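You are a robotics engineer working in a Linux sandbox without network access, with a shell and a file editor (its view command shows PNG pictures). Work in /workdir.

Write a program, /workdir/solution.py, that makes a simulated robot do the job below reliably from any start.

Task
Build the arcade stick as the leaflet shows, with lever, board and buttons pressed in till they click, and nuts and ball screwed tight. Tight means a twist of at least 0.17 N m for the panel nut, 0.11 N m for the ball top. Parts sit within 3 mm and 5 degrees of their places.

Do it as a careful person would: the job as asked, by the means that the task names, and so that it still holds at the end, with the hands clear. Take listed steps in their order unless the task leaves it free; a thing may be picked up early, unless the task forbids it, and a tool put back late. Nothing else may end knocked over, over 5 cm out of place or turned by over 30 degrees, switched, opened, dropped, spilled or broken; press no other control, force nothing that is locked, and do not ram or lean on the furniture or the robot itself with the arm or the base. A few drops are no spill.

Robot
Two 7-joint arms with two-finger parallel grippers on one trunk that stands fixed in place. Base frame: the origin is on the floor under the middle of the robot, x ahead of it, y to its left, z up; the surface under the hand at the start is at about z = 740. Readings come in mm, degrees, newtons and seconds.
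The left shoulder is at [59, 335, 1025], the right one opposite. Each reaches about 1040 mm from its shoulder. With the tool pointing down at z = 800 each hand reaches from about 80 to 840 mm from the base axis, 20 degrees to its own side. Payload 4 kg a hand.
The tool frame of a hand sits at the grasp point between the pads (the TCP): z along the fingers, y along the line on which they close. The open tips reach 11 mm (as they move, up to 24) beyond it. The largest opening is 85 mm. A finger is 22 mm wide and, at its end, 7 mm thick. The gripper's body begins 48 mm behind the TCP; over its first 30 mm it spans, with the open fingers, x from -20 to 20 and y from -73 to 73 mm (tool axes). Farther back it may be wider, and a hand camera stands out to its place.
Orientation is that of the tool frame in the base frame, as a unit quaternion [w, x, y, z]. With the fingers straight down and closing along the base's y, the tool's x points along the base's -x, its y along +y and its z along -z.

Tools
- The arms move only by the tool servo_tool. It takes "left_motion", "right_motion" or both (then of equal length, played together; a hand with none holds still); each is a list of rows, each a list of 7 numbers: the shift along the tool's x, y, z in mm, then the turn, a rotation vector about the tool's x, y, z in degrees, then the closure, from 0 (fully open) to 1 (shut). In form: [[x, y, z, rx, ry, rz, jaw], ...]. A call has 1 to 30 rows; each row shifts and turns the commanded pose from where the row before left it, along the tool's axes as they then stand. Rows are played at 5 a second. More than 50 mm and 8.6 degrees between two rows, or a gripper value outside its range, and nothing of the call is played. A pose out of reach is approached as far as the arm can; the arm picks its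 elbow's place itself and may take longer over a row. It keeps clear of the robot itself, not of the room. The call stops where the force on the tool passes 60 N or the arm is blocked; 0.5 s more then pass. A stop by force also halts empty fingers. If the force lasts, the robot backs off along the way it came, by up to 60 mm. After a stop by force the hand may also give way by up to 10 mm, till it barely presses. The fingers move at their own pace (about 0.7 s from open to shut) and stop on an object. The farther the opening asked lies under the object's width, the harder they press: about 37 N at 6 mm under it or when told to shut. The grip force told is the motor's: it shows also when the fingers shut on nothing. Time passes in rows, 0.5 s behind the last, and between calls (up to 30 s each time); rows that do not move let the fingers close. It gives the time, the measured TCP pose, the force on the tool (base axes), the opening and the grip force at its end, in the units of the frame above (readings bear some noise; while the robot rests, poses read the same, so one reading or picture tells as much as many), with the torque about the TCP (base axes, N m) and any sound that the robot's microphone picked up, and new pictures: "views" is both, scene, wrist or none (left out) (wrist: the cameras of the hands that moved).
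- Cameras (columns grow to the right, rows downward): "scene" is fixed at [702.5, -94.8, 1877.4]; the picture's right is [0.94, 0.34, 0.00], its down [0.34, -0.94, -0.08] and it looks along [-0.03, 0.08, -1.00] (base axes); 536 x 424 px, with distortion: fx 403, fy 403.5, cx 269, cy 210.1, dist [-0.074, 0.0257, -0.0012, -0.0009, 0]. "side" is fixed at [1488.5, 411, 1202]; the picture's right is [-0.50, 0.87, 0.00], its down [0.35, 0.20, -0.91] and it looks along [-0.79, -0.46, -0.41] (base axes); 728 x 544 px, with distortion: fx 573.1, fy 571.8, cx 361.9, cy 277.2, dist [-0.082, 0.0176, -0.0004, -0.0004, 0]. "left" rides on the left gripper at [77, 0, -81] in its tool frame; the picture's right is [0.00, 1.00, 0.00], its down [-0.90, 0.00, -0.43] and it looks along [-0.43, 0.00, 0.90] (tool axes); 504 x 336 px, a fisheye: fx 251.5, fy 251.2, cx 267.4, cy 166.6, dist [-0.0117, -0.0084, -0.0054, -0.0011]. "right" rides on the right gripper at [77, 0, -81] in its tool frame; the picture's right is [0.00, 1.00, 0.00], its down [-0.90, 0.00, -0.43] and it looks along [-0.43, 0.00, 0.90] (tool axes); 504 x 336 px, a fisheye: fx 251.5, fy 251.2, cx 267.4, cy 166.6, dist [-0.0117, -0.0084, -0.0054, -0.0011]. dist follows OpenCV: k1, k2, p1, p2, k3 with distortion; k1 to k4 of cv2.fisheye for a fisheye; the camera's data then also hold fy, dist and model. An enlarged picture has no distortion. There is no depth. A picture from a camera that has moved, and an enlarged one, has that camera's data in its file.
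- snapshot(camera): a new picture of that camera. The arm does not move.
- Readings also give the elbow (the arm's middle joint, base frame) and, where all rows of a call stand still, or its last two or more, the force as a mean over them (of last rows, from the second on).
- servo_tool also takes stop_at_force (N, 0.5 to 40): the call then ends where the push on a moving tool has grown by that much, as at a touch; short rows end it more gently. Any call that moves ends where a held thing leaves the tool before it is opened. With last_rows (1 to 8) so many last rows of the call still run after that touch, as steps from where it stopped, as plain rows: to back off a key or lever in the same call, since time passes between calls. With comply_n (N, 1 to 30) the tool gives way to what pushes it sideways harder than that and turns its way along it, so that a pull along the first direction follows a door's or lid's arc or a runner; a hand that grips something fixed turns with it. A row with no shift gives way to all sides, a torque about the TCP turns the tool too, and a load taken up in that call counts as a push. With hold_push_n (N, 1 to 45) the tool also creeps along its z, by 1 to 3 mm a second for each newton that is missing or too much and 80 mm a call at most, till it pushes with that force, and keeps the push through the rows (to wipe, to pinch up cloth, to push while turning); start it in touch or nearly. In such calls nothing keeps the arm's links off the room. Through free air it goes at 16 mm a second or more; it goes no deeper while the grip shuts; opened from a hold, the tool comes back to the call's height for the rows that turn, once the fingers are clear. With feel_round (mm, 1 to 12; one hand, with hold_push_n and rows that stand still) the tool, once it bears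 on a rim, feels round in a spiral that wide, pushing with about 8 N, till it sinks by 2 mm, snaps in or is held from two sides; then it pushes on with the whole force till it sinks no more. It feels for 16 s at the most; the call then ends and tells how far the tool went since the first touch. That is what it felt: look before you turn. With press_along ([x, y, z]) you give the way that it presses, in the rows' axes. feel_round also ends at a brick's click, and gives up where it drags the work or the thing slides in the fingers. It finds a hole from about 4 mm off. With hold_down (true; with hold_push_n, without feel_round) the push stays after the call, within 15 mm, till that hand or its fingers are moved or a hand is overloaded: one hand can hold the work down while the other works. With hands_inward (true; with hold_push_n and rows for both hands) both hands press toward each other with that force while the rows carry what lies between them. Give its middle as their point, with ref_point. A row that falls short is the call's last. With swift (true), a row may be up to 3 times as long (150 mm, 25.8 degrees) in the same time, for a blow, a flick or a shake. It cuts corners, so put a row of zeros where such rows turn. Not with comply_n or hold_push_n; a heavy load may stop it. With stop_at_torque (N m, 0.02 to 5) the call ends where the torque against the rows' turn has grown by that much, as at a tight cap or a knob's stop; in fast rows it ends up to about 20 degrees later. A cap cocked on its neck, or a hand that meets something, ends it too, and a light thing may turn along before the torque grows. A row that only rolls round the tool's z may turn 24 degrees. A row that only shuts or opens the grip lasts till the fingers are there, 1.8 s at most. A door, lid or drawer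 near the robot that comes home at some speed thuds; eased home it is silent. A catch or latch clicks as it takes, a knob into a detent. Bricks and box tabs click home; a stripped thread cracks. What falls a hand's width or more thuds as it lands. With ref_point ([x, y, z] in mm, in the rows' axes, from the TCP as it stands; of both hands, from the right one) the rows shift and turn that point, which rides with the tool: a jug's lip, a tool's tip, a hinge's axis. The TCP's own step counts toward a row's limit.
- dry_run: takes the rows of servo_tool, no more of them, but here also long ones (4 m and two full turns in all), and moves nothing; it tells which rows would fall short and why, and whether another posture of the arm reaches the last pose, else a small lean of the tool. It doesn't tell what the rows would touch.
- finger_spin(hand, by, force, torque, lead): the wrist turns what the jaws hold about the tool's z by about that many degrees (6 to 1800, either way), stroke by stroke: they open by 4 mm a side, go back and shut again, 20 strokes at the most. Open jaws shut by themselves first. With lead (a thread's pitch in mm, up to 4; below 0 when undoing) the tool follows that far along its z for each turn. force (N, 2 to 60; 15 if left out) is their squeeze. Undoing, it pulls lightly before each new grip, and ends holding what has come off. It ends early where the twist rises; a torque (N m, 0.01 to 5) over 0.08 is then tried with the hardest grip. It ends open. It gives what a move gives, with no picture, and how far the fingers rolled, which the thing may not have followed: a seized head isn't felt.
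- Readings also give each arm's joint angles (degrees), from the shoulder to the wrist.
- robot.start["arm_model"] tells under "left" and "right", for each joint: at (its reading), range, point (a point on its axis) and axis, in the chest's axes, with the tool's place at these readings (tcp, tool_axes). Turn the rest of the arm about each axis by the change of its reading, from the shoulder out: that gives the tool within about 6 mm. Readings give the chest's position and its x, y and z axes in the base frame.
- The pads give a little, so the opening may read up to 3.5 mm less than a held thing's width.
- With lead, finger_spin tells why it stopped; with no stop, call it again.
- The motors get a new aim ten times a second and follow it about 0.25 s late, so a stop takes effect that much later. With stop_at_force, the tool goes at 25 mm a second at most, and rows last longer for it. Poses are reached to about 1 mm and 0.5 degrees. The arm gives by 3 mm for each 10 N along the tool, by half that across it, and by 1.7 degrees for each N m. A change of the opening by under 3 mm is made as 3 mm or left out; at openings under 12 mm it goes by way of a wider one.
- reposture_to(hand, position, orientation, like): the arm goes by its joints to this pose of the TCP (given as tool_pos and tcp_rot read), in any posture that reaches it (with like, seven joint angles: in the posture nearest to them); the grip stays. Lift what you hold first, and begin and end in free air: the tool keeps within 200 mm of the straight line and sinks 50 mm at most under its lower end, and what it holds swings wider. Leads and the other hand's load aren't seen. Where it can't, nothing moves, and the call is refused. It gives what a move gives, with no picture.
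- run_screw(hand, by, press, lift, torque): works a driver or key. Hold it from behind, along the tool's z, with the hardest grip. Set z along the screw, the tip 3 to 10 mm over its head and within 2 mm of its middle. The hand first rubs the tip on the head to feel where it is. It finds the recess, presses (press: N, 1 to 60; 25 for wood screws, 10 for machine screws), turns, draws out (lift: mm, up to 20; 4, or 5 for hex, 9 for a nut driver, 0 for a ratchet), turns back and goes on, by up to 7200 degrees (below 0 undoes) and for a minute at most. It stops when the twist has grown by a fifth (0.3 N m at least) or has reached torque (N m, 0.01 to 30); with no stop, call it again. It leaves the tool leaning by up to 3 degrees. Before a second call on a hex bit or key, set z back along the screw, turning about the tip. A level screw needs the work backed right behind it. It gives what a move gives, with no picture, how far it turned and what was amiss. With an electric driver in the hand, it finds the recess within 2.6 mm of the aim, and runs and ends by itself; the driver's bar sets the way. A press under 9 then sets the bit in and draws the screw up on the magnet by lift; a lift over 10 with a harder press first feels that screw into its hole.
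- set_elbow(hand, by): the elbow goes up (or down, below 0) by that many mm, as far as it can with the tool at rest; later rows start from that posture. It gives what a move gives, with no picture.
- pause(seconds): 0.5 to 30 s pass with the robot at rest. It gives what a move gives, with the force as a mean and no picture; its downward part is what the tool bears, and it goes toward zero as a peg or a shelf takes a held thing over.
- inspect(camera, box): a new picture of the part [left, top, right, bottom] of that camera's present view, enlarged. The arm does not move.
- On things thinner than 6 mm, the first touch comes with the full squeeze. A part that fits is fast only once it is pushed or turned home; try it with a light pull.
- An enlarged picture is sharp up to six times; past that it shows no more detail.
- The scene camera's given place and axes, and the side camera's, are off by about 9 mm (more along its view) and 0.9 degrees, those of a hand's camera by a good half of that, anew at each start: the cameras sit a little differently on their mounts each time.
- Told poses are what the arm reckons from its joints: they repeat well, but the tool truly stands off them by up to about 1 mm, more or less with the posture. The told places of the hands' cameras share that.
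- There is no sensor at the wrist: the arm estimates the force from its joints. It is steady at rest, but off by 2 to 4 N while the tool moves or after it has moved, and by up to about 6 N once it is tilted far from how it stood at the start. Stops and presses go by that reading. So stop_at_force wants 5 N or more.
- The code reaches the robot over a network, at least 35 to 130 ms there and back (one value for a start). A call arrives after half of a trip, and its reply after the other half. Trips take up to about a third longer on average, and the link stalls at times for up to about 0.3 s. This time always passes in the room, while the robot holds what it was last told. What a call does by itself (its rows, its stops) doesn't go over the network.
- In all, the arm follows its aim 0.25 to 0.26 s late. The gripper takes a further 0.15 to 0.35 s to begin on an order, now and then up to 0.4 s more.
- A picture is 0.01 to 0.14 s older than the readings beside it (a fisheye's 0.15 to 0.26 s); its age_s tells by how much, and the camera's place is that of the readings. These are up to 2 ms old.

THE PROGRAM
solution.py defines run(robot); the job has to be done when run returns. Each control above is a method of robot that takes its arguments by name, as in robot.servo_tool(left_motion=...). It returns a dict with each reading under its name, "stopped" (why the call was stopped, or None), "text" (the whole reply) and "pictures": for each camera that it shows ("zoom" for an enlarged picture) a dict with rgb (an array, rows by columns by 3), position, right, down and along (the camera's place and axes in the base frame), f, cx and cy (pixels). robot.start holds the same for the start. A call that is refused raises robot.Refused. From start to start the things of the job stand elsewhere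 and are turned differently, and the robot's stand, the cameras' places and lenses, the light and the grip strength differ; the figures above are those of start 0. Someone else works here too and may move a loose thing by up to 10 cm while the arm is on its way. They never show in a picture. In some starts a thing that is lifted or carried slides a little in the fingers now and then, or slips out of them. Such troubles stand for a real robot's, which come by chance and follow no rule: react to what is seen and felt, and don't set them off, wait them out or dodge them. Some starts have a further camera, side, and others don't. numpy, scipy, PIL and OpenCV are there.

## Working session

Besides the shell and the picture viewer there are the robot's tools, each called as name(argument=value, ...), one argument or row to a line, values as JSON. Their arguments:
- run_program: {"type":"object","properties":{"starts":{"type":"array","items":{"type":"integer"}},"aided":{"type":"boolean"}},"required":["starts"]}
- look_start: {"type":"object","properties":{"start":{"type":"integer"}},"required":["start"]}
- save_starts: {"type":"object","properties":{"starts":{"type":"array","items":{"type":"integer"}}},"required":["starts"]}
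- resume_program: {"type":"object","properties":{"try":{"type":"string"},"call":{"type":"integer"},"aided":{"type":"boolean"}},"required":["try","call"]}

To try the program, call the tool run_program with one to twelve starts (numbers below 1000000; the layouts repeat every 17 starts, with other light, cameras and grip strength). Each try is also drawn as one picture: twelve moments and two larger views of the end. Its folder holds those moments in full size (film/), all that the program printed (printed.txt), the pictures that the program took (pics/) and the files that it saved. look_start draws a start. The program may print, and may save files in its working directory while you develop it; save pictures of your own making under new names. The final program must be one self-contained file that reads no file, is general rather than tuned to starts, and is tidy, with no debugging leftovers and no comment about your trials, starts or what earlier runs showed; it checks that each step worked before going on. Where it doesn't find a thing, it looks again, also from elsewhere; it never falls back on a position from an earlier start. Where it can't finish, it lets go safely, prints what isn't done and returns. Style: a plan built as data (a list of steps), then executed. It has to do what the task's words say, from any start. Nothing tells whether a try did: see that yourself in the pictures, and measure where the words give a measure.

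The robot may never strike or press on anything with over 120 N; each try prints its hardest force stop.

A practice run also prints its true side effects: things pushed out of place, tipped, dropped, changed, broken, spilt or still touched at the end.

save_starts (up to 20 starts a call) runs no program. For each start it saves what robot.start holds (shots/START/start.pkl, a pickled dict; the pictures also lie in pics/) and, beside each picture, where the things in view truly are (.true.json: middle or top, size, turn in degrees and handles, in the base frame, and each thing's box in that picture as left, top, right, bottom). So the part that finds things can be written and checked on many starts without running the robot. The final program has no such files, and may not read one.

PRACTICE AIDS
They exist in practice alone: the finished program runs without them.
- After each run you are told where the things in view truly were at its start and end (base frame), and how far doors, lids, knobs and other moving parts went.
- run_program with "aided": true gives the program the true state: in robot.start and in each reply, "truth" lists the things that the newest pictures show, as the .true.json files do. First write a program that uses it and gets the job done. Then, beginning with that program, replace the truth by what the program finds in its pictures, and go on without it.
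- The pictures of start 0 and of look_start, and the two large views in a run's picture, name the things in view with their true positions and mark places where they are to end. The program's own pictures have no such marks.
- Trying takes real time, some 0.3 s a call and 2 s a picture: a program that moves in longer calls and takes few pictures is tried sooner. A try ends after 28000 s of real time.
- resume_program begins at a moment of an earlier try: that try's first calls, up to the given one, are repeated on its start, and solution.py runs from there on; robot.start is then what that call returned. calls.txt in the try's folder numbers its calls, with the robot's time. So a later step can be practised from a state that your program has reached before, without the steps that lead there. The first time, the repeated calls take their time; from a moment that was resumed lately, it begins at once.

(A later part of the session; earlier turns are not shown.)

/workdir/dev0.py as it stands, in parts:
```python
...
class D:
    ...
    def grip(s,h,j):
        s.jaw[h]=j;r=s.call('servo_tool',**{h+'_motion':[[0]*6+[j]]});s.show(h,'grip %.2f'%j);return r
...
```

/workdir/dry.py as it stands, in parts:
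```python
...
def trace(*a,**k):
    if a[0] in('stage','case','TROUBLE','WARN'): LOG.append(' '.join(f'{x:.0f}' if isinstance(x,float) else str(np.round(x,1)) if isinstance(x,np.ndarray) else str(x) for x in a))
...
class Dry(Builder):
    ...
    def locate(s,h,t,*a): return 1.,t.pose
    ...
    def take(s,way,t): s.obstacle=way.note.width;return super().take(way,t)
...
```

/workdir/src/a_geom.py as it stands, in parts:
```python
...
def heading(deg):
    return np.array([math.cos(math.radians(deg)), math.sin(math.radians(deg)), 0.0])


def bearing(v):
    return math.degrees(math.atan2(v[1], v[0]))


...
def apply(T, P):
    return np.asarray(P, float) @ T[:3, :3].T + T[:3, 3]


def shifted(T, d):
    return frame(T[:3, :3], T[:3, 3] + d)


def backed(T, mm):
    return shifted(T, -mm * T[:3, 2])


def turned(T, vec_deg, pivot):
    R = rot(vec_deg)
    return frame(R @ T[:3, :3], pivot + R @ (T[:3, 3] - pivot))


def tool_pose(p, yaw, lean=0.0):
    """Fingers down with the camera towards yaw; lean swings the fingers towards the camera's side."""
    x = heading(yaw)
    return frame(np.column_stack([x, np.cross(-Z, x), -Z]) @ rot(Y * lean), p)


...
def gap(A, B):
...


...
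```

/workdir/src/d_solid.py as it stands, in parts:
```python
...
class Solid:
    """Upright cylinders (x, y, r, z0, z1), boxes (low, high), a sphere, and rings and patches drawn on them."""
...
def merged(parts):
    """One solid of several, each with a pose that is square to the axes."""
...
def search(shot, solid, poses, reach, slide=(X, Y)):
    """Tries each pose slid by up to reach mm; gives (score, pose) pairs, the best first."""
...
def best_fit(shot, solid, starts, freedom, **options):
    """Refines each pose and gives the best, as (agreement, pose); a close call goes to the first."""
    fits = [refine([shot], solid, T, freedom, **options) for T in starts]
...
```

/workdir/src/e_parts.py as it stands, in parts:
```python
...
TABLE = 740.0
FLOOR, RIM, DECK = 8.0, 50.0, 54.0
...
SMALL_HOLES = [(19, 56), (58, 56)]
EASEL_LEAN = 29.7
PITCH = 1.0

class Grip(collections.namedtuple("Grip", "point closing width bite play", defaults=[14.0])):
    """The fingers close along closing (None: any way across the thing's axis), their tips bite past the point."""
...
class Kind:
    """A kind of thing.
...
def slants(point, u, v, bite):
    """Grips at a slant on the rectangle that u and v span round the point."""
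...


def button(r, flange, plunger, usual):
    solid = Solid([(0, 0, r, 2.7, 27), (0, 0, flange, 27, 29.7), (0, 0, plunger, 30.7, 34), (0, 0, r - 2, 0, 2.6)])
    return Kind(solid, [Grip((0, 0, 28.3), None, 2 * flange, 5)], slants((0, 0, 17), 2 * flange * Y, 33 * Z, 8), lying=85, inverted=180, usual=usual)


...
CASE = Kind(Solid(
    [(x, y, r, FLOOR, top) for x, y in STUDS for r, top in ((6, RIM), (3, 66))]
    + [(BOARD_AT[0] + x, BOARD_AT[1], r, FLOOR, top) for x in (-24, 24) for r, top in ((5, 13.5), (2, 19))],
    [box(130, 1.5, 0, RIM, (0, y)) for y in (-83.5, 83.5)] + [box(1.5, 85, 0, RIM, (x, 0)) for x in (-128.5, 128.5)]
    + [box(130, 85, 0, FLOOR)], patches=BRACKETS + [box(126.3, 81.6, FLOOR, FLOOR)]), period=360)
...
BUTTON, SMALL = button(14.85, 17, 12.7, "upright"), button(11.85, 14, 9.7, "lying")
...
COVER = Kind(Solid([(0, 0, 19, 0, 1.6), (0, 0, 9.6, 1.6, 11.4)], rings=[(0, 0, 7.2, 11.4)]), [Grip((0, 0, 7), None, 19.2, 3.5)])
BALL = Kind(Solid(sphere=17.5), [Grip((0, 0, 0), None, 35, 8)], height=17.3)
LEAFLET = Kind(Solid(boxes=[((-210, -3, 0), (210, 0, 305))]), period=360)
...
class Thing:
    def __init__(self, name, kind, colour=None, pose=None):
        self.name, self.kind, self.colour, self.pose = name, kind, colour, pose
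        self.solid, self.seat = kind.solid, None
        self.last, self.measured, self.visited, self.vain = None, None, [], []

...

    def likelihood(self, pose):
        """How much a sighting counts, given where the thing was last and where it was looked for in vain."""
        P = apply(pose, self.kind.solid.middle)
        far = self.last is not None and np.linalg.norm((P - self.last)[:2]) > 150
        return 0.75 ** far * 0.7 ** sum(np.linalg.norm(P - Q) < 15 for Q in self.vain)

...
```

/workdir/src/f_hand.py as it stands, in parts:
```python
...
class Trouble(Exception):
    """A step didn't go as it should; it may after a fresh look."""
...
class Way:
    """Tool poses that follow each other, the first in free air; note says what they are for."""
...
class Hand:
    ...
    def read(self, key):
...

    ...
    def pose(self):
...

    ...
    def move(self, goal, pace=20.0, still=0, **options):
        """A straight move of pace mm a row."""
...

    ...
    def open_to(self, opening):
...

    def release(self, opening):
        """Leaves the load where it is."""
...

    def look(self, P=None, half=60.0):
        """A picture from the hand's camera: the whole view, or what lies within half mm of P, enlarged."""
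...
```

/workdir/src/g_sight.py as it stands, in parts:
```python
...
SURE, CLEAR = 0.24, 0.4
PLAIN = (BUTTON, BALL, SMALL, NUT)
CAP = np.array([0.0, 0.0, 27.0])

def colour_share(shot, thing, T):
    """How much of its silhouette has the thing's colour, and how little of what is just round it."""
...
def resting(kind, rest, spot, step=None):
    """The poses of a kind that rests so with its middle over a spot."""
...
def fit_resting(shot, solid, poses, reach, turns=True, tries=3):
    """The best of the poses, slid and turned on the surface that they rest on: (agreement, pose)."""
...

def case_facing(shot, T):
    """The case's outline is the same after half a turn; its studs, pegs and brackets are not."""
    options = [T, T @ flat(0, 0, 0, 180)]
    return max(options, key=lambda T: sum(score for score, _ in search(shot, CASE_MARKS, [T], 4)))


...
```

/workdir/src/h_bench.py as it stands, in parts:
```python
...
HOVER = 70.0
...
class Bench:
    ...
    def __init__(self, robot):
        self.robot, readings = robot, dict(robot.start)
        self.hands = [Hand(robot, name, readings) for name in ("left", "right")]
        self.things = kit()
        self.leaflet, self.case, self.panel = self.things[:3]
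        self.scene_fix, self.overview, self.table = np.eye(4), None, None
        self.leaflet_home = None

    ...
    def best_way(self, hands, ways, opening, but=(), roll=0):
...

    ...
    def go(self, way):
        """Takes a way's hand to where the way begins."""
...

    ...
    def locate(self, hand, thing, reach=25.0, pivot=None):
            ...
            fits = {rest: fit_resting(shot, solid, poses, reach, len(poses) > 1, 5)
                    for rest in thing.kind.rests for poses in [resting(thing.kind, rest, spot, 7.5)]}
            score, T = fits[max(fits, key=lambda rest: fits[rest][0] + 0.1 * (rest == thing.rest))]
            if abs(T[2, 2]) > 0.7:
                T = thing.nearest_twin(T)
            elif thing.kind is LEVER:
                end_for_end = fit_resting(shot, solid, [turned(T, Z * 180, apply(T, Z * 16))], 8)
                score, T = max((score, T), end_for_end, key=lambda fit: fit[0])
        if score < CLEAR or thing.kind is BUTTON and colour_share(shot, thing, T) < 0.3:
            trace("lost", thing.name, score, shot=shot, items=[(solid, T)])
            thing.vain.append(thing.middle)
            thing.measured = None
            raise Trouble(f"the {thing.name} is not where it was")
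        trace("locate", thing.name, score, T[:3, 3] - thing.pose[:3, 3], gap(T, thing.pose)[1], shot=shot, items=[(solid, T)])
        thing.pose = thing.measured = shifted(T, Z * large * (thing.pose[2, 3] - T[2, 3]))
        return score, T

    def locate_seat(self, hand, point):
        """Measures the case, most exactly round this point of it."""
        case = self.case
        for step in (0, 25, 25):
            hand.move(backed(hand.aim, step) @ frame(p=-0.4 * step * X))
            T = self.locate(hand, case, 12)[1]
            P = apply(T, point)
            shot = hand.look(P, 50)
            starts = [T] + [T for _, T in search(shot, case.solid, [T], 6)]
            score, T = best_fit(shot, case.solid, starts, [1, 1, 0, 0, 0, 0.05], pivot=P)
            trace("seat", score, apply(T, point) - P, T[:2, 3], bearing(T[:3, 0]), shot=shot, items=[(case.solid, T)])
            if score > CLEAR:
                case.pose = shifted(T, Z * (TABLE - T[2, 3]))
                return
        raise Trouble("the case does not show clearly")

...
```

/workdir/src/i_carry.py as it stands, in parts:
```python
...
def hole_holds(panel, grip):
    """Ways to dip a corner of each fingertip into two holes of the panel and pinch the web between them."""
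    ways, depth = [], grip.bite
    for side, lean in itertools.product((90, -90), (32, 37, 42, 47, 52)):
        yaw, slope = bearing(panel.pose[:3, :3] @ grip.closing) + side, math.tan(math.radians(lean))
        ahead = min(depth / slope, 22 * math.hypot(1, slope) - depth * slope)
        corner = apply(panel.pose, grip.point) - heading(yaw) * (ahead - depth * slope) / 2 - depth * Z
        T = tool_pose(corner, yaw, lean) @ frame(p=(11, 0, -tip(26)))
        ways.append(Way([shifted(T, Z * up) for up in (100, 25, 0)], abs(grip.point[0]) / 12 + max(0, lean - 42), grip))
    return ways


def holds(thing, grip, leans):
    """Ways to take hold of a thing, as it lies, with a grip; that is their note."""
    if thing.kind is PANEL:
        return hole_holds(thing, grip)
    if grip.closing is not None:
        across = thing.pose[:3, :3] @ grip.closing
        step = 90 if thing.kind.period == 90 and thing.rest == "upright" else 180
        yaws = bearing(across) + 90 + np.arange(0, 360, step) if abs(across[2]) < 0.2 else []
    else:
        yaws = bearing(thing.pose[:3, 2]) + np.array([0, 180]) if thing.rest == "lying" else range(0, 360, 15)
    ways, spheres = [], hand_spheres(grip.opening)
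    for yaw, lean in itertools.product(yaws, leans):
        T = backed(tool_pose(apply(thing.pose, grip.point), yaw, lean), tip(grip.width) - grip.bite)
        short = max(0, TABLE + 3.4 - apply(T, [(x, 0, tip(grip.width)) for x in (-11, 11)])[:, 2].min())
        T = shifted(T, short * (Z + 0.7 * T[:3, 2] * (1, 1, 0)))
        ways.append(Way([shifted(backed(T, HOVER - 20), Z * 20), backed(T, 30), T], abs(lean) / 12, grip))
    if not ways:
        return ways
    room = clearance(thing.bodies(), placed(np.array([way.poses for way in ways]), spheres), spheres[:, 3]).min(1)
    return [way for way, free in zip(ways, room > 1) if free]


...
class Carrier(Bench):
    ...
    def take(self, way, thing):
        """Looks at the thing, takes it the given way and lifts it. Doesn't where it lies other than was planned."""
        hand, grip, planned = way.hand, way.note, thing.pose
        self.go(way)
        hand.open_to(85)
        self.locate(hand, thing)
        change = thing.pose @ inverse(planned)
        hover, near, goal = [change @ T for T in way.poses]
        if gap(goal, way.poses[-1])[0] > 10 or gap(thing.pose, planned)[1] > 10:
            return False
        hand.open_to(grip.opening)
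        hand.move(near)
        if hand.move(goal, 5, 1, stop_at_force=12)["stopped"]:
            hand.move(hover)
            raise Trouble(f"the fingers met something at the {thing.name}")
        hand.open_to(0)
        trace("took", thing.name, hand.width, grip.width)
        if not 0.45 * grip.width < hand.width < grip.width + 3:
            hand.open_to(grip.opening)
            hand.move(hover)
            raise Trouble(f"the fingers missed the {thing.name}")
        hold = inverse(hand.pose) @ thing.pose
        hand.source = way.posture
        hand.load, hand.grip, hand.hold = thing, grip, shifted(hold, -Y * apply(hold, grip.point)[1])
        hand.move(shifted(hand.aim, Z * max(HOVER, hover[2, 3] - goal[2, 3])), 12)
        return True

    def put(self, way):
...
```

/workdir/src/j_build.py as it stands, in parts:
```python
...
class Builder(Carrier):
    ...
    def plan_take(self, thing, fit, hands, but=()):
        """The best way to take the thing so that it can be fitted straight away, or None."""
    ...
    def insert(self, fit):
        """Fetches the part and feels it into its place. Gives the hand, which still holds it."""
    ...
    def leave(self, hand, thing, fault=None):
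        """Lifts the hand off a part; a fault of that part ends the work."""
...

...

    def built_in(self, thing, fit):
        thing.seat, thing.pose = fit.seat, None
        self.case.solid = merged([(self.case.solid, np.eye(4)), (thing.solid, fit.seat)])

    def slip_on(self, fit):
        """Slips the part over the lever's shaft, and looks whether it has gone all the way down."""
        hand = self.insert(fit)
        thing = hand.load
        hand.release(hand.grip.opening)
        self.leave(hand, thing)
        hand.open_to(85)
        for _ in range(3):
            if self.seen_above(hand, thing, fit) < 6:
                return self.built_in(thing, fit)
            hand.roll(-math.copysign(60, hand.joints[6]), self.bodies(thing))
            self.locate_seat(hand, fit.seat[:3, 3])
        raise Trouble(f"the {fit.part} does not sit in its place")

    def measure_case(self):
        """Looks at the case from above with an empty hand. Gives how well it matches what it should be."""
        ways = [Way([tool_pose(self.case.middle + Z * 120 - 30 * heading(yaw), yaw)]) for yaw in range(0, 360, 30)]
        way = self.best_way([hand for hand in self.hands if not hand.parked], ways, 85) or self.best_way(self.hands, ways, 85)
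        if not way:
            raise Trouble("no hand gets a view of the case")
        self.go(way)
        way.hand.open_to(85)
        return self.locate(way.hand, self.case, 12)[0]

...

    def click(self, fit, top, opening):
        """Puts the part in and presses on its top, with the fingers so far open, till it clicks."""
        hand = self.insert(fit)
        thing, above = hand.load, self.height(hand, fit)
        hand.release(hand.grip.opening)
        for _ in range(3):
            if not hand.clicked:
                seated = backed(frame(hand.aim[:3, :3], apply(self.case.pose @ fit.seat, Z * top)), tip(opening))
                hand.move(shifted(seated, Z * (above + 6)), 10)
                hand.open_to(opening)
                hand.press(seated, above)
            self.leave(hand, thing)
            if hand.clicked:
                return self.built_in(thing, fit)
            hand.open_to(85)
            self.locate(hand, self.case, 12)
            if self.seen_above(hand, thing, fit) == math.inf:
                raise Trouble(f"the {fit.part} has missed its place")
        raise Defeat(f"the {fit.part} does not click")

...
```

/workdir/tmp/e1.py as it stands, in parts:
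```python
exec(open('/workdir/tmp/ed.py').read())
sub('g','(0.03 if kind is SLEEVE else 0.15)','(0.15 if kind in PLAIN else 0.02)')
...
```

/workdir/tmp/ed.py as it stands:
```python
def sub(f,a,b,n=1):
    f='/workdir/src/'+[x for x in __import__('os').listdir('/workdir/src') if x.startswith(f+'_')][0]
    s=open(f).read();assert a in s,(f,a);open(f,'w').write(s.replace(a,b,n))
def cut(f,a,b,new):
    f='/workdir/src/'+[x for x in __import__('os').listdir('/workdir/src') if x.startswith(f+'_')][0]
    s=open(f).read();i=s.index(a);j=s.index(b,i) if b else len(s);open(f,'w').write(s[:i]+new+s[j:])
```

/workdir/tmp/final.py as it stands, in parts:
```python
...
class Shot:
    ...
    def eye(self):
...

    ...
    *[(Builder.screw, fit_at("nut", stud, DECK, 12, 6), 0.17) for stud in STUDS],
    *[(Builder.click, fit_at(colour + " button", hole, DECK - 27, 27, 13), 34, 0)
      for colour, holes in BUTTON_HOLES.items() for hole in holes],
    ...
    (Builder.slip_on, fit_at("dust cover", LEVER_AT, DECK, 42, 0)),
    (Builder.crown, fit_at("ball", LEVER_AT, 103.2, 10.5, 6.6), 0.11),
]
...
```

View /workdir/tmp/p.png

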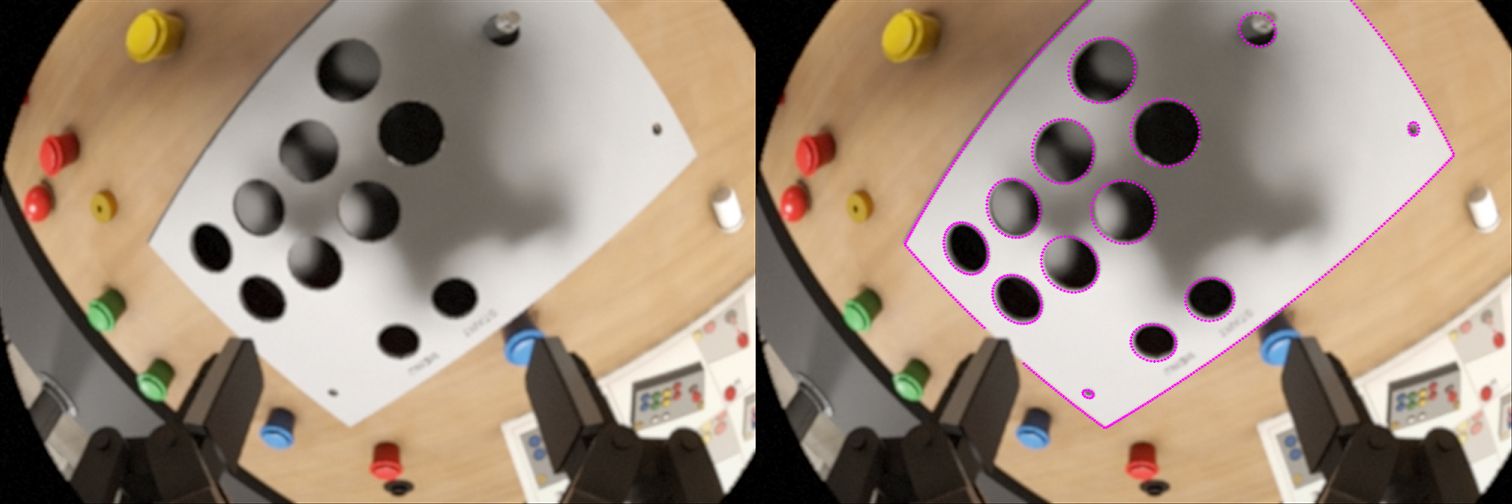

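```bash
cd /workdir && cp -r src tmp/src_ctx10 && cat > tmp/e11.py <<'E'
exec(open('/workdir/tmp/ed.py').read())
# heights
sub('e','''    solid = Solid([(0, 0, r, 2.7, 27), (0, 0, flange, 27, 29.7), (0, 0, plunger, 30.7, 34), (0, 0, r - 2, 0, 2.6)])
    return Kind(solid, [Grip((0, 0, 28.3), None, 2 * flange, 5)], slants((0, 0, 17), 2 * flange * Y, 33 * Z, 8), lying=85, inverted=180, usual=usual)''',
'''    solid = Solid([(0, 0, r - 2, 0, 1.2), (0, 0, r, 1.3, SHANK), (0, 0, flange, SHANK, 28.3), (0, 0, plunger, 29.8, 32.6)])
    return Kind(solid, [Grip((0, 0, 27), None, 2 * flange, 4.6)], slants((0, 0, 17), 2 * flange * Y, 33 * Z, 8),
                lying=85, inverted=180, usual=usual)''')
sub('e','EASEL_LEAN = 29.7\n','SHANK = 25.6\nEASEL_LEAN = 29.7\n')
sub('e','[Grip((0, 0, 0), None, 35, 8)], height=17.3)','[Grip((0, 0, 0), None, 35, 6)], height=15.0)')
sub('g','CAP = np.array([0.0, 0.0, 27.0])','CAP = SHANK * Z')
sub('k','DECK - 27, 27, 13)','DECK - SHANK, 26, 13)',2)
sub('k','103.2, 10.5','100.9, 10.5')
sub('h','''            shot = hand.look(P, 50)
            starts''','''            shot = hand.look(P, 50)
            T = shifted(T, (P - shot.eye) * (TABLE - T[2, 3]) / (P - shot.eye)[2])
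            starts''')
sub('h','case.pose = shifted(T, Z * (TABLE - T[2, 3]))','case.pose = T')
# who is who
sub('e','''        far = self.last is not None and np.linalg.norm((P - self.last)[:2]) > 150
        return 0.75 ** far * 0.7''','''        moved = 0 if self.last is None else np.linalg.norm((P - self.last)[:2])
        return 0.85 ** (moved > 15) * 0.8 ** (moved > 150) * 0.7''')
sub('h','''        if score < CLEAR or thing.kind is BUTTON and colour_share(shot, thing, T) < 0.3:''','''        if score < CLEAR or mistaken(shot, thing, score, T):''')
sub('g','''def case_facing(''','''def mistaken(shot, thing, score, T):
    """Whether what was taken for a button or the ball has another colour, or looks more like the other of the two."""
    if thing.kind not in (BUTTON, BALL):
        return False
    if thing.colour == "red" and score < 0.8:
        rival = BALL if thing.kind is BUTTON else BUTTON
        spot = (*apply(T, thing.solid.middle)[:2], TABLE)
        fits = [fit_resting(shot, rival.solid, poses, 12, len(poses) > 1) for rest in rival.rests for poses in [resting(rival, rest, spot)]]
        if max(other for other, _ in fits) > score + 0.1:
            return True
    return colour_share(shot, thing, T) < 0.3


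def case_facing(''')
sub('i','''        thing.vain.append(thing.middle)
        raise Trouble(f"no arm can''','''        thing.doubt()
        raise Trouble(f"no arm can''')
sub('h','''            thing.vain.append(thing.middle)
            thing.measured = None
''','''            thing.doubt()
''')
sub('e','''    def likelihood(self''','''    def doubt(self):
        self.vain.append(self.middle)
        self.measured = None

    def likelihood(self''')
# failed grasps
sub('e','self.last, self.measured, self.visited, self.vain = None, None, [], []','self.last, self.measured, self.visited, self.vain, self.fumbled = None, None, [], [], []')
sub('i','''        ways.append(Way([shifted(backed(T, HOVER - 20), Z * 20), backed(T, 30), T], abs(lean) / 12, grip))''',
'''        cost = abs(lean) / 12 + 4 * sum(max(gap(T, failed)) < 20 for failed in thing.fumbled)
        ways.append(Way([shifted(backed(T, HOVER - 20), Z * 20), backed(T, 30), T], cost, grip))''')
sub('i','''        hand.move(near)
        if''','''        hand.move(near)
        thing.fumbled.append(goal)
        if''')
sub('i','''        hand.move(shifted(hand.aim, Z * max(HOVER, hover[2, 3] - goal[2, 3])), 12)
''','''        hand.move(shifted(hand.aim, Z * max(HOVER, hover[2, 3] - goal[2, 3])), 12)
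        thing.fumbled.pop()
''')
# panel
sub('i','''    for side, lean in itertools.product((90, -90), (32, 37, 42, 47, 52)):
        yaw, slope = bearing(panel.pose[:3, :3] @ grip.closing) + side, math.tan(math.radians(lean))
''','''    for yaw, lean in itertools.product((180, 0), (32, 37, 42, 47, 52)):
        slope = math.tan(math.radians(lean))
''')
sub('i','''        corner = apply(panel.pose, grip.point) - heading(yaw) * (ahead - depth * slope) / 2 - depth * Z
        T = tool_pose(''','''        corner = grip.point - heading(yaw) * (ahead - depth * slope) / 2 - depth * Z
        T = panel.pose @ tool_pose(''')
cut('j','    def built_in(','    def slip_on(','''    def built_in(self, thing, seat):
        """Makes the thing a part of the case at that seat; with None, a loose thing again."""
        thing.seat, thing.pose = seat, None
        self.case.solid = merged([(CASE.solid, np.eye(4))] + [(t.solid, t.seat) for t in self.things if t.seat is not None])

''')
sub('j','self.built_in(thing, fit)','self.built_in(thing, fit.seat)',9)
cut('j','    def measure_case(','    def click(','''    def over_case(self):
        """Takes an empty hand to where its camera sees all of the case. Gives that hand."""
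        ways = [Way([tool_pose(self.case.middle + Z * 120 - 30 * heading(yaw), yaw)]) for yaw in range(0, 360, 30)]
        way = self.best_way([hand for hand in self.hands if not hand.parked], ways, 85) or self.best_way(self.hands, ways, 85)
        if not way:
            raise Trouble("no hand gets a view of the case")
        self.go(way)
        way.hand.open_to(85)
        return way.hand

    def close_case(self, fit):
        """Lays the panel over the shaft and the studs. Takes it off again where it then doesn't lie level."""
        panel = self.panel
        if panel.seat is None:
            self.locate(self.over_case(), self.case, 12)
            hand = self.insert(fit)
            self.panel_home = panel.pose
            hand.release(hand.grip.opening)
            self.leave(hand, panel)
            self.built_in(panel, fit.seat)
        hand = self.over_case()
        shot, seat = hand.look(), self.case.pose @ fit.seat
        propped = [turned(seat, seat[:3, 0] * angle, apply(seat, -85 * Y)) for angle in (0, 2, 4, 6.5)]
        score, T = best_fit(shot, panel.solid, [T for _, T in search(shot, panel.solid, propped, 15)], [3, 3, 3, 2, 2, 2])
        heights = apply(T, panel.solid.cloud)[:, 2]
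        trace("laid", score, np.ptp(heights), shot=shot, items=[(panel.solid, T)])
        if score > CLEAR and np.ptp(heights) > DECK - RIM + 5:
            panel.pose = shifted(T, Z * (TABLE + RIM - heights.min()))
            way = self.plan_take(panel, fit, self.hands, [self.case])
            if way and self.take(way, panel):
                self.built_in(panel, None)
                panel.pose = self.panel_home
        elif self.locate(hand, self.case, 12)[0] > 0.6:
            return self.built_in(panel, fit.seat)
        raise Trouble("the panel does not lie true on the case")

''')
sub('h','self.leaflet_home = None','self.leaflet_home = self.panel_home = None')
E
python3 tmp/e11.py; grep -n 'def gap' -A5 src/a_geom.py; grep -n 'def tool_pose' -A8 src/a_geom.py; cat dry.py
```

```text
84:def gap(A, B):
85-    return np.linalg.norm(A[:3, 3] - B[:3, 3]), np.linalg.norm(rotvec(A[:3, :3].T @ B[:3, :3]))
86-
87-
88-def glide(A, B, steps, laps=0):
89-    """Poses from A to B: a straight line, the shortest swing of the fingers, and a roll with extra laps."""
73:def tool_pose(p, yaw, lean=0.0):
74-    """Fingers down with the camera towards yaw; lean swings the fingers towards the camera's side."""
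75-    x = heading(yaw)
76-    return frame(np.column_stack([x, np.cross(-Z, x), -Z]) @ rot(Y * lean), p)
77-
78-
79-def between(A, B, s):
80-    R = A[:3, :3] @ rot(s * rotvec(A[:3, :3].T @ B[:3, :3]))
81-    return frame(R, A[:3, 3] + s * (B[:3, 3] - A[:3, 3]))
"""offline logic test: perception and contact are stubbed, kinematics are real"""
exec(open('/workdir/dev1.py').read())
import traceback
LOG=[]
def trace(*a,**k):
    if a[0] in('stage','case','TROUBLE','WARN'): LOG.append(' '.join(f'{x:.0f}' if isinstance(x,float) else str(np.round(x,1)) if isinstance(x,np.ndarray) else str(x) for x in a))
def check(b,n): pass
class Refused(Exception): pass
def fake_call(h,control,**k):
    R=h.readings;n=h.name;out={'stopped':None};b=h.bench;b.calls+=1
    def put(T,q):
        x,y,z,w=Rotation.from_matrix(T[:3,:3]).as_quat();R[n+'_tcp_rot']=[w,x,y,z];R[n+'_tool_pos']=T[:3,3].copy();R[n+'_joint angles']=q
    if control=='reposture_to':
        w,x,y,z=k['orientation'];T=frame(Rotation.from_quat([x,y,z,w]).as_matrix(),k['position']);Q,ok=h.arm.solve(T,k['like'])
        if not ok[0] or h.arm.slack(Q[0])<0: trace('WARN','reposture refused',b.now);raise Refused('no')
        put(T,Q[0])
    elif control=='servo_tool':
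        T,q=h.pose,h.joints;warn=set()
        for r in k[n+'_motion']:
            if np.linalg.norm(r[:3])>50 or np.linalg.norm(r[3:5])>8.6 or abs(r[5])>(24 if np.linalg.norm(r[3:5])<1e-3 else 8.6): warn.add('row too long')
            if np.abs(r[:6]).max()<1e-9: continue
            T=T@frame(rot(r[3:6]),r[:3]);Q,ok=h.arm.solve(T,q);q=Q[0]
            if not ok[0]: warn.add('reach')
            if h.arm.slack(q)<0: warn.add(f'limit{np.minimum(q-h.arm.low,h.arm.high-q).argmin()+1}')
        if h.arm_room(h.arm.chain(q)[1],b.bodies())[0]<-3: warn.add('arm hits')
        if warn: trace('WARN',b.now,n,warn,traceback.extract_stack()[-4].name)
        put(T,q);R[n+'_width']=max(85*(1-r[6]),b.obstacle if r[6]>.99 else 0)
    elif control=='finger_spin': out.update({'stopped':'the twist rose to the torque asked for','fingers rolled':2160.})
    return out
Hand.call=fake_call
def fp(h,seated,above): h.move(seated);h.move(shifted(seated,Z*10));h.sounds.append('snap')
Hand.press=fp
class NoShot: blockers=[]
Hand.look=lambda h,*a:NoShot()
refine=lambda s,so,T,*a,**k:T
agreement=lambda *a:1.
class Dry(Builder):
    obstacle=0;calls=0;now=''
    def locate(s,h,t,*a): return 1.,t.pose
    def seen_above(s,h,t,f):
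        s.n=getattr(s,'n',0)+(t.kind is BALL);return 3 if s.n==1 else -2
    def centre_on(s,h,*a): h.wind_back(0)
    def locate_seat(s,*a): pass
    def check_load(s,h): return True
    def take_stock(s): pass
    def take(s,way,t): s.obstacle=way.note.width;return super().take(way,t)
    def slide(s,way,t): s.obstacle=4;trace('stage','slide',t.name,way.hand.name);return super().slide(way,t)
def jiggle(b,seed):
    rng=np.random.default_rng(seed)
    for t in b.things[1:]:
        for _ in range(20):
            big=t.solid.radius>70
            T=shifted(turned(t.pose,Z*rng.uniform(-1,1)*(10 if big else 180),t.middle),np.r_[rng.uniform(-1,1,2)*(15 if big else 25),0])
            P=apply(T,t.solid.cloud[::2])
            if clearance(b.bodies(t),P[None],0.)[0]>20: t.pose=T;break
def one(s):
    LOG.clear();t0=time.process_time();b=fake_bench(s,Dry);b.robot.Refused=Refused
    if s>=17: jiggle(b,s)
    for h in b.hands: h.bench=b
    im=plot(b,s);res='ok'
    for h in b.hands: h.move(shifted(h.aim,Z*max(0,1070-h.pose[2,3])));b.park(h)
    try:
        for st in PLAN[1:]:
            b.now=st.what;b.attempt(st)
            if st is PLAN[1]: im=np.hstack([im,plot(b,'set')])
    except Defeat as e: res=f'FAILED at {b.now}'
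    except Exception: res=f'CRASH at {b.now} '+traceback.format_exc()[-700:]
    cv2.imwrite(f'tmp/dry{s}.png',np.hstack([im,plot(b,'end')]))
    open(f'tmp/dry{s}.txt','w').write('\n'.join(LOG)+'\n')
    st=[l.split()[1]+(':'+l.split()[2] if l.split()[1]=='slide' else '') for l in LOG if l.startswith('stage')]
    return f"{s} {res} cpu{time.process_time()-t0:.0f} calls{b.calls} {' '.join(st)}"+''.join('\n    '+l[:150] for l in dict.fromkeys(l for l in LOG if l.startswith(('WARN','TROUBLE'))))
if __name__=='__main__':
    import multiprocessing as mp,io,contextlib
    TRIES=2
    def q(s):
        with contextlib.redirect_stdout(io.StringIO()): return one(s)
    with mp.get_context('fork').Pool(2) as p:
        for r in p.imap_unordered(q,eval(sys.argv[1])): print(r,flush=True)
```

```bash
cd /workdir && for d in runs/0[2-5]*; do x=$(grep -h '^## TROUBLE' $d/log.txt 2>/dev/null | sed -E 's/## TROUBLE (fit the [a-z ]*|set the case out|find the parts) (the|no) /\2 /' | cut -c1-60 | uniq -c | tr -s ' ' | tr '\n' ';'); [ -n "$x" ] && echo ${d#runs/} $x | cut -c1-330; done; grep -h '^## survey.*>' runs/0[3-5]*/log.txt | grep -v leaflet | cut -c1-150 | head -30
```

```text
041_start34 1 ## TROUBLE set the case out it found no way there; nothing m; 1 the lever is not where it was; 5 ## TROUBLE fit the lever -0.0023529411764706687 is not a num;
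041_start35 1 the fingers; 1 no way there; nothing moved; 1 the lever is not where it was; 3 ## TROUBLE fit the lever -0.003529411764705781 is not a numb;
041_start41 1 the case is not where it was; 5 ## TROUBLE set the case out -0.0011764705882353343 is not a ;
041_start45 1 the fingers; 1 the lever is not where it was; 4 ## TROUBLE fit the lever -0.0011764705882353343 is not a num;
045_start34 1 the green button; 6 the small button;
045_start41 1 the panel does not sit in its place; 5 the case is not where it was;
045_start45 3 the fingers;
049_start45 1 ## TROUBLE the lever has come out of its clips ['pop']; 1 ## TROUBLE the lever has come out of its clips ['pop', 'snap; 2 ## TROUBLE the lever has come out of its clips []; 1 the lever has come out of its clips;
050_start101 1 the small button is not where it was ; 1 the board is not where it was ; 7 the green button is nowhere to be seen ;
050_start102 1 the right camera's views of a button don't agree ; 1 the case did not slide ; 1 the small button is not where it was ;
050_start103 1 the nut has slipped out of the fingers ; 1 the fingers ; 8 the lever has come out of its clips ;
053_start105 2 the lever is not where it was ;
053_start106 1 the fingers ;
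054_start108 1 the dust cover does not go into its place ;
054_start109 2 the fingers ;
054_start110 1 the lever is not where it was ; 2 the fingers ; 2 the red button ; 8 the shaft ;
054_start111 8 the small button ;
054_start112 8 the case ;
054_start113 1 the red button ;
054_start114 2 the fingers ; 1 the dust cover does not go into its place ;
054_start115 4 the dust cover does not go into its place ; 8 the lever has come out of its clips ;
054_start116 8 the small button ;
## survey []  ball>222@[326, 88, 757]u small button>138@[572, 23, 753]l
## survey []  lever>582@[369, -156, 766]l
## survey []  case>177@[645, 264, 773]u lever>852@[210, 178, 766]l yellow button>80@[475, -16, 757]u
## survey []  small button>135@[571, 23, 753]l
## survey []  case>122@[623, 177, 773]u panel>366@[619, 189, 754]u nut>136@[336, 132, 745]u
## survey []  case>178@[647, 265, 773]u lever>763@[414, 393, 766]l yellow button>81@[475, -16, 757]u
## survey []  small button>23@[528, 46, 753]l
## survey []  ball>151@[620, 349, 811]u
## survey ['green button']  ball>228@[282, 212, 757]u small button>82@[415, -32, 753]l
## survey []  blue button>95@[457, 182, 757]u
## survey []  case>132@[653, 200, 773]u small button>155@[350, 93, 753]l red button>174@[487, -47, 757]u
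## survey []  sleeve>14@[227, 108, 760]u dust cover>13@[567, 304, 746]u ball>16@[339, -72, 757]u small button>12@[369, -14, 753]l yellow button>13@[38
## survey []  nut>376@[293, -170, 745]u
## survey []  case>190@[609, 162, 773]u lever>148@[937, -393, 766]l
## survey []  lever>447@[543, -182, 766]l
## survey []  case>98@[558, 54, 773]u
## survey []  case>127@[617, 177, 773]u red button>28@[537, -22, 757]u
## survey []  small button>55@[389, 112, 757]u
## survey []  case>146@[628, 267, 773]u lever>432@[557, 61, 784]u ball>339@[415, -75, 757]u
## survey []  ball>82@[336, -52, 757]u red button>81@[414, -76, 757]u
## survey []  ball>125@[436, -129, 757]u red button>85@[337, -51, 757]u
## survey ['sleeve']  case>16@[680, 3, 773]u panel>18@[977, 5, 754]u lever>16@[866, -157, 766]l board>18@[1016, -215, 746]u ball>18@[261, 159, 757]u n
## survey []  case>177@[647, 264, 773]u red button>84@[420, -88, 757]u yellow button>80@[475, -15, 757]u
## survey []  case>99@[604, -148, 773]u ball>257@[280, 135, 757]u blue button>140@[340, -135, 757]u
## survey []  case>169@[607, 156, 773]u
```

```bash
cd /workdir && grep -o 'the [a-z ]* has slipped out\|the fingers m[a-z ]*' runs/0[2-5]*/printed.txt | sed 's/printed.txt//' | uniq -c; grep '^##' runs/054_start115/log.txt | awk '/checkpoint s17/,/checkpoint s19/' | grep -v 'locate\|seat\|took\|survey' | cut -c4-110 | tr '\n' '|' | cut -c1-2500
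```

```text
      1 runs/041_start35/:the lever has slipped out
      1 runs/041_start45/:the lever has slipped out
      1 runs/045_start34/:the fingers missed the green button
      1 runs/045_start45/:the lever has slipped out
      1 runs/045_start45/:the nut has slipped out
      1 runs/045_start45/:the small button has slipped out
      1 runs/050_start103/:the nut has slipped out
      1 runs/050_start103/:the lever has slipped out
      1 runs/053_start106/:the board has slipped out
      1 runs/054_start109/:the red button has slipped out
      1 runs/054_start109/:the small button has slipped out
      1 runs/054_start110/:the board has slipped out
      1 runs/054_start110/:the nut has slipped out
      2 runs/054_start110/:the fingers missed the red button
      1 runs/054_start113/:the fingers missed the red button
      2 runs/054_start114/:the nut has slipped out
checkpoint s17 695|load sleeve 0.80 -0.78 [-0.56 -0.27 -0. ] [ 0.13 0.35 -0. ] v079|down 51.51 [0.08 0.44]|felt 1.80 [0.68 2.54]|built sleeve 0.93 [-0.03 0.34 4.5 ] ['pop'] v080|checkpoint s18 721|touch [0.62 0.12 0.97]|pressed [-3.3 0.6 24. ] [ 0.12 0.32 -0.23] ['pop', 'snap']|load dust cover 0.86 -1.42 [-1.05 0.11 -0. ] [-0.  -0.75 -0. ] v086|down 30.99 [ 0.29 -0.17]|felt 30.98 [ 0.49 -1.47]|down 30.88 [ 0.29 -1.47]|felt 32.68 [4.99 2.53]|down 33.08 [5.59 1.93]|felt 32.08 [-0.61 4.83]|down 31.78 [-0.11 4.03]|felt 31.78 [0.99 4.03]|TROUBLE fit the dust cover the dust cover does not go into its place |load dust cover 0.88 -1.39 [-0.32 -0.  -0. ] [-0.03 -3.88 -0. ] v087|load dust cover 0.88 -0.70 [ 0.4  0.37 -0.22] [-0.11 -0.69 0.01] v088|touch [-0.15 0.17 1.17]|pressed [-6.9 -0.3 30.7] [-0.45 -0.33 -0.43] ['pop', 'snap']|load dust cover 0.86 -1.27 [-1.02 0.16 -0. ] [-0.01 -0.81 -0. ] v094|down 31.29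 [ 0.29 -0.26]|felt 30.99 [ 0.59 -1.36]|down 30.99 [ 0.69 -1.16]|felt 32.08 [ 1.19 -1.26]|down 32.19 [ 0.99 -1.36]|felt 31.88 [ 0.39 -1.66]|down 32.08 [-0.51 -1.86]|felt 31.78 [ 0.29 -2.36]|TROUBLE fit the dust cover the dust cover does not go into its place |load dust cover 0.87 -0.91 [ 0.1 -0.31 0. ] [ 0.05 -3.14 -0.01] v095|load dust cover 0.86 -0.67 [ 0.4  0.26 -0.21] [-0.1 -0.58 -0.1 ] v096|touch [-0.18 0.45 0.97]|pressed [-5.8 0.2 26.8] [-0.28 0.65 -0.53] ['pop', 'snap']|load dust cover 0.85 -1.20 [-0.62 0.07 0. ] [-0.02 -0.73 0. ] v102|down 31.00 [ 0.04 -0.58]|felt 30.89 [ 0.54 -1.38]|down 30.89 [ 0.64 -1.28]|felt 31.79 [ 0.74 -1.78]|down 31.89 [ 0.44 -1.88]|felt 31.69 [ 0.34 -1.98]|down 31.79 [ 0.14 -2.48]|felt 31.69 [ 0.64 -2.18]|TROUBLE fit the dust cover the dust cover does not go into its place |load dust cover 0.87 -0.93 [ 0.07 -0.13 -0.2 ] [ 0.07 -3.16 -0. ] v103|load dust cover 0.88 -0.64 [0.3 0.07 0.08] [-0.1 -0.5 0. ] v104|touch [ 0.6 -0.15 1.07]|pressed [-6.3 2.3 27.5] [ 0.2  0.15 -0.33] ['pop', 'snap']|load dust cover 0.85 -1.10 [-1.05 -0.16 0. ] [ 0.06 -0.78 0. ] v110|down 31.39 [0.35 0.07]|felt 31.89 [ 1.45 -0.93]|down 32.19 [ 1.55 -1.03]|felt 31.89 [ 1.75 -0.53]|down 32.39 [ 1.95 -1.43]|felt 31.89 [ 1.55 -1.83]|down 31.99 [ 1.45 -1.73]|felt 31.89 [ 1.35 -1.73]|TROUBLE fit the dust cover the dust cover does not go into its place |load dust cover 0.87 -1.43 [-0.44 -0.06 0.3 ] [-0.01 -4.46 -0. ] v111|load dust cover 0.87 -0.54 [ 0.54 0.25 -0.31] [-0.02 -0.75 -0.11] v112|touch [ 0.11 -0.01 1.07]|pressed [-2.9 1.1 22.7] [ 0.11 -0.11 -0.33] ['pop
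```

```bash
cd /workdir && cat runs/0[2-4]*/log.txt | grep -o "'heard': '[^']*'" | sort | uniq -c; grep -h -A2 "'heard': 'pop'" runs/053_start104/log.txt | cut -c1-200; for r in 03 04; do for d in runs/$r*; do grep -h "'heard': '[^']*snap" $d/log.txt 2>/dev/null| grep -v 'j1.00' | sed -E "s/ M\[[^]]*\]//; s/\['heard.*keys//; s/^/${d#runs/} /" 2>/dev/null| cut -c1-170; done; done | head -24
```

```text
     26 'heard': 'pop'
     50 'heard': 'snap'
884 t1966.5 finger_spin by=55 lead=1.0 torque=0.2 force=3 -> l [682.6,272.0,859.3] F[-2.0,-0.5,0.2] M[0.13,-0.22,0.07] w33.9 g35.9 STOP it has come off its thread and is still held ['heard: pop', 'fin
## spun 38.00 it has come off its thread and is still held ['pop']
885 t1967.9 servo_tool left=1r[0.0,0.0,0.0,0.0,0.0,0.0]j0.42 -> l [682.6,272.0,859.3] F[-1.8,-0.6,0.1] M[0.12,-0.21,0.06] w49.6 g0.0  ['heard: snap'] keys{'heard': 'snap'}
030_start3 794 t1640.9 servo_tool right=4r[0.0,0.0,0.0,0.0,0.0,0.0]j0.60 -> r [668.3,-101.6,861.8] F[0.1,-0.9,0.7] w34.0 g0.3  {'heard': 'snap'}
030_start3 798 t1647.2 servo_tool right=4r[0.0,0.0,0.0,0.0,0.0,0.0]j0.60 -> r [668.3,-102.1,862.1] F[1.0,0.6,0.7] w34.3 g0.8  {'heard': 'snap'}
031_start3 802 t1667.0 servo_tool right=4r[0.0,0.0,0.0,0.0,0.0,0.0]j0.60 -> r [668.6,-100.9,860.9] F[0.4,-0.8,-0.6] w34.0 g0.5  {'heard': 'snap'}
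032_start3 804 t1686.0 servo_tool right=4r[0.0,0.0,0.0,0.0,0.0,0.0]j0.60 -> r [668.4,-102.0,860.2] F[-0.3,-0.4,1.5] w33.7 g0.4  {'heard': 'snap'}
032_start3 815 t1776.1 servo_tool right=4r[0.0,0.0,0.0,0.0,0.0,0.0]j0.60 -> r [667.9,-102.5,858.1] F[0.3,-0.8,1.4] w34.3 g0.4  {'heard': 'snap'}
033_start3 879 t1716.5 servo_tool right=4r[0.0,0.0,0.0,0.0,0.0,0.0]j0.60 -> r [667.3,-102.2,862.5] F[0.1,0.7,1.5] w34.3 g0.8  {'heard': 'snap'}
039_start3 822 t1712.7 servo_tool right=1r[0.0,0.0,0.0,0.0,0.0,0.0]j0.46 -> r [667.2,-102.8,855.9] F[1.2,-0.7,0.3] w45.9 g0.1  {'heard': 'snap'}
040_start3 875 t1818.6 servo_tool right=1r[0.0,0.0,0.0,0.0,0.0,0.0]j0.54 -> r [668.1,-101.6,858.7] F[-0.6,0.4,1.1] w39.1 g0.1  {'heard': 'snap'}
040_start3 882 t1832.5 servo_tool right=1r[0.0,0.0,0.0,0.0,0.0,0.0]j0.54 -> r [668.0,-101.8,858.6] F[0.4,1.2,1.4] w39.4 g0.1  {'heard': 'snap'}
045_start34 227 t434.0 servo_tool left=6r[-0.5,1.3,5.0,0.0,0.0,0.0]j0.65 -> l [645.0,110.0,804.1] F[-4.0,1.8,31.2] w27.2 g4.6  {'heard': 'snap'}
045_start34 294 t547.4 servo_tool left=6r[-0.7,1.1,5.0,0.0,0.0,0.0]j0.79 -> l [577.9,119.7,790.4] F[-4.0,1.8,36.1] w18.8 g2.7  {'heard': 'snap'}
045_start35 259 t497.4 servo_tool left=6r[-0.9,-0.1,5.0,0.0,0.0,0.0]j0.65 -> l [662.9,184.2,803.2] F[-0.3,-3.4,15.7] w30.2 g1.6  {'heard': 'snap'}
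045_start41 172 t363.7 servo_tool right=6r[-1.1,-0.5,5.0,0.0,0.0,0.0]j0.65 -> r [618.6,95.9,803.2] F[-6.4,-2.4,27.8] w27.5 g3.9  {'heard': 'snap'}
045_start41 225 t454.4 servo_tool right=6r[-0.3,-0.6,5.0,0.0,0.0,0.0]j0.79 -> r [560.2,125.5,789.9] F[-3.8,-3.8,16.7] w18.0 g0.7  {'heard': 'snap'}
045_start45 212 t414.4 servo_tool left=6r[0.1,-0.7,5.0,0.0,0.0,0.0]j0.65 -> l [630.0,345.9,803.0] F[-4.7,0.2,20.3] w31.9 g3.4  {'heard': 'snap'}
045_start45 273 t513.1 servo_tool left=6r[0.0,1.5,5.0,0.0,0.0,0.0]j0.79 -> l [693.2,331.4,790.0] F[-6.4,0.0,37.2] w18.8 g3.6  {'heard': 'snap'}
049_start45 1119 t2241.8 servo_tool left=1r[0.0,0.0,0.0,0.0,0.0,0.0]j0.53 -> l [627.9,345.7,858.6] F[-0.8,1.0,-1.3] w40.3 g0.2  {'heard': 'snap'}
```

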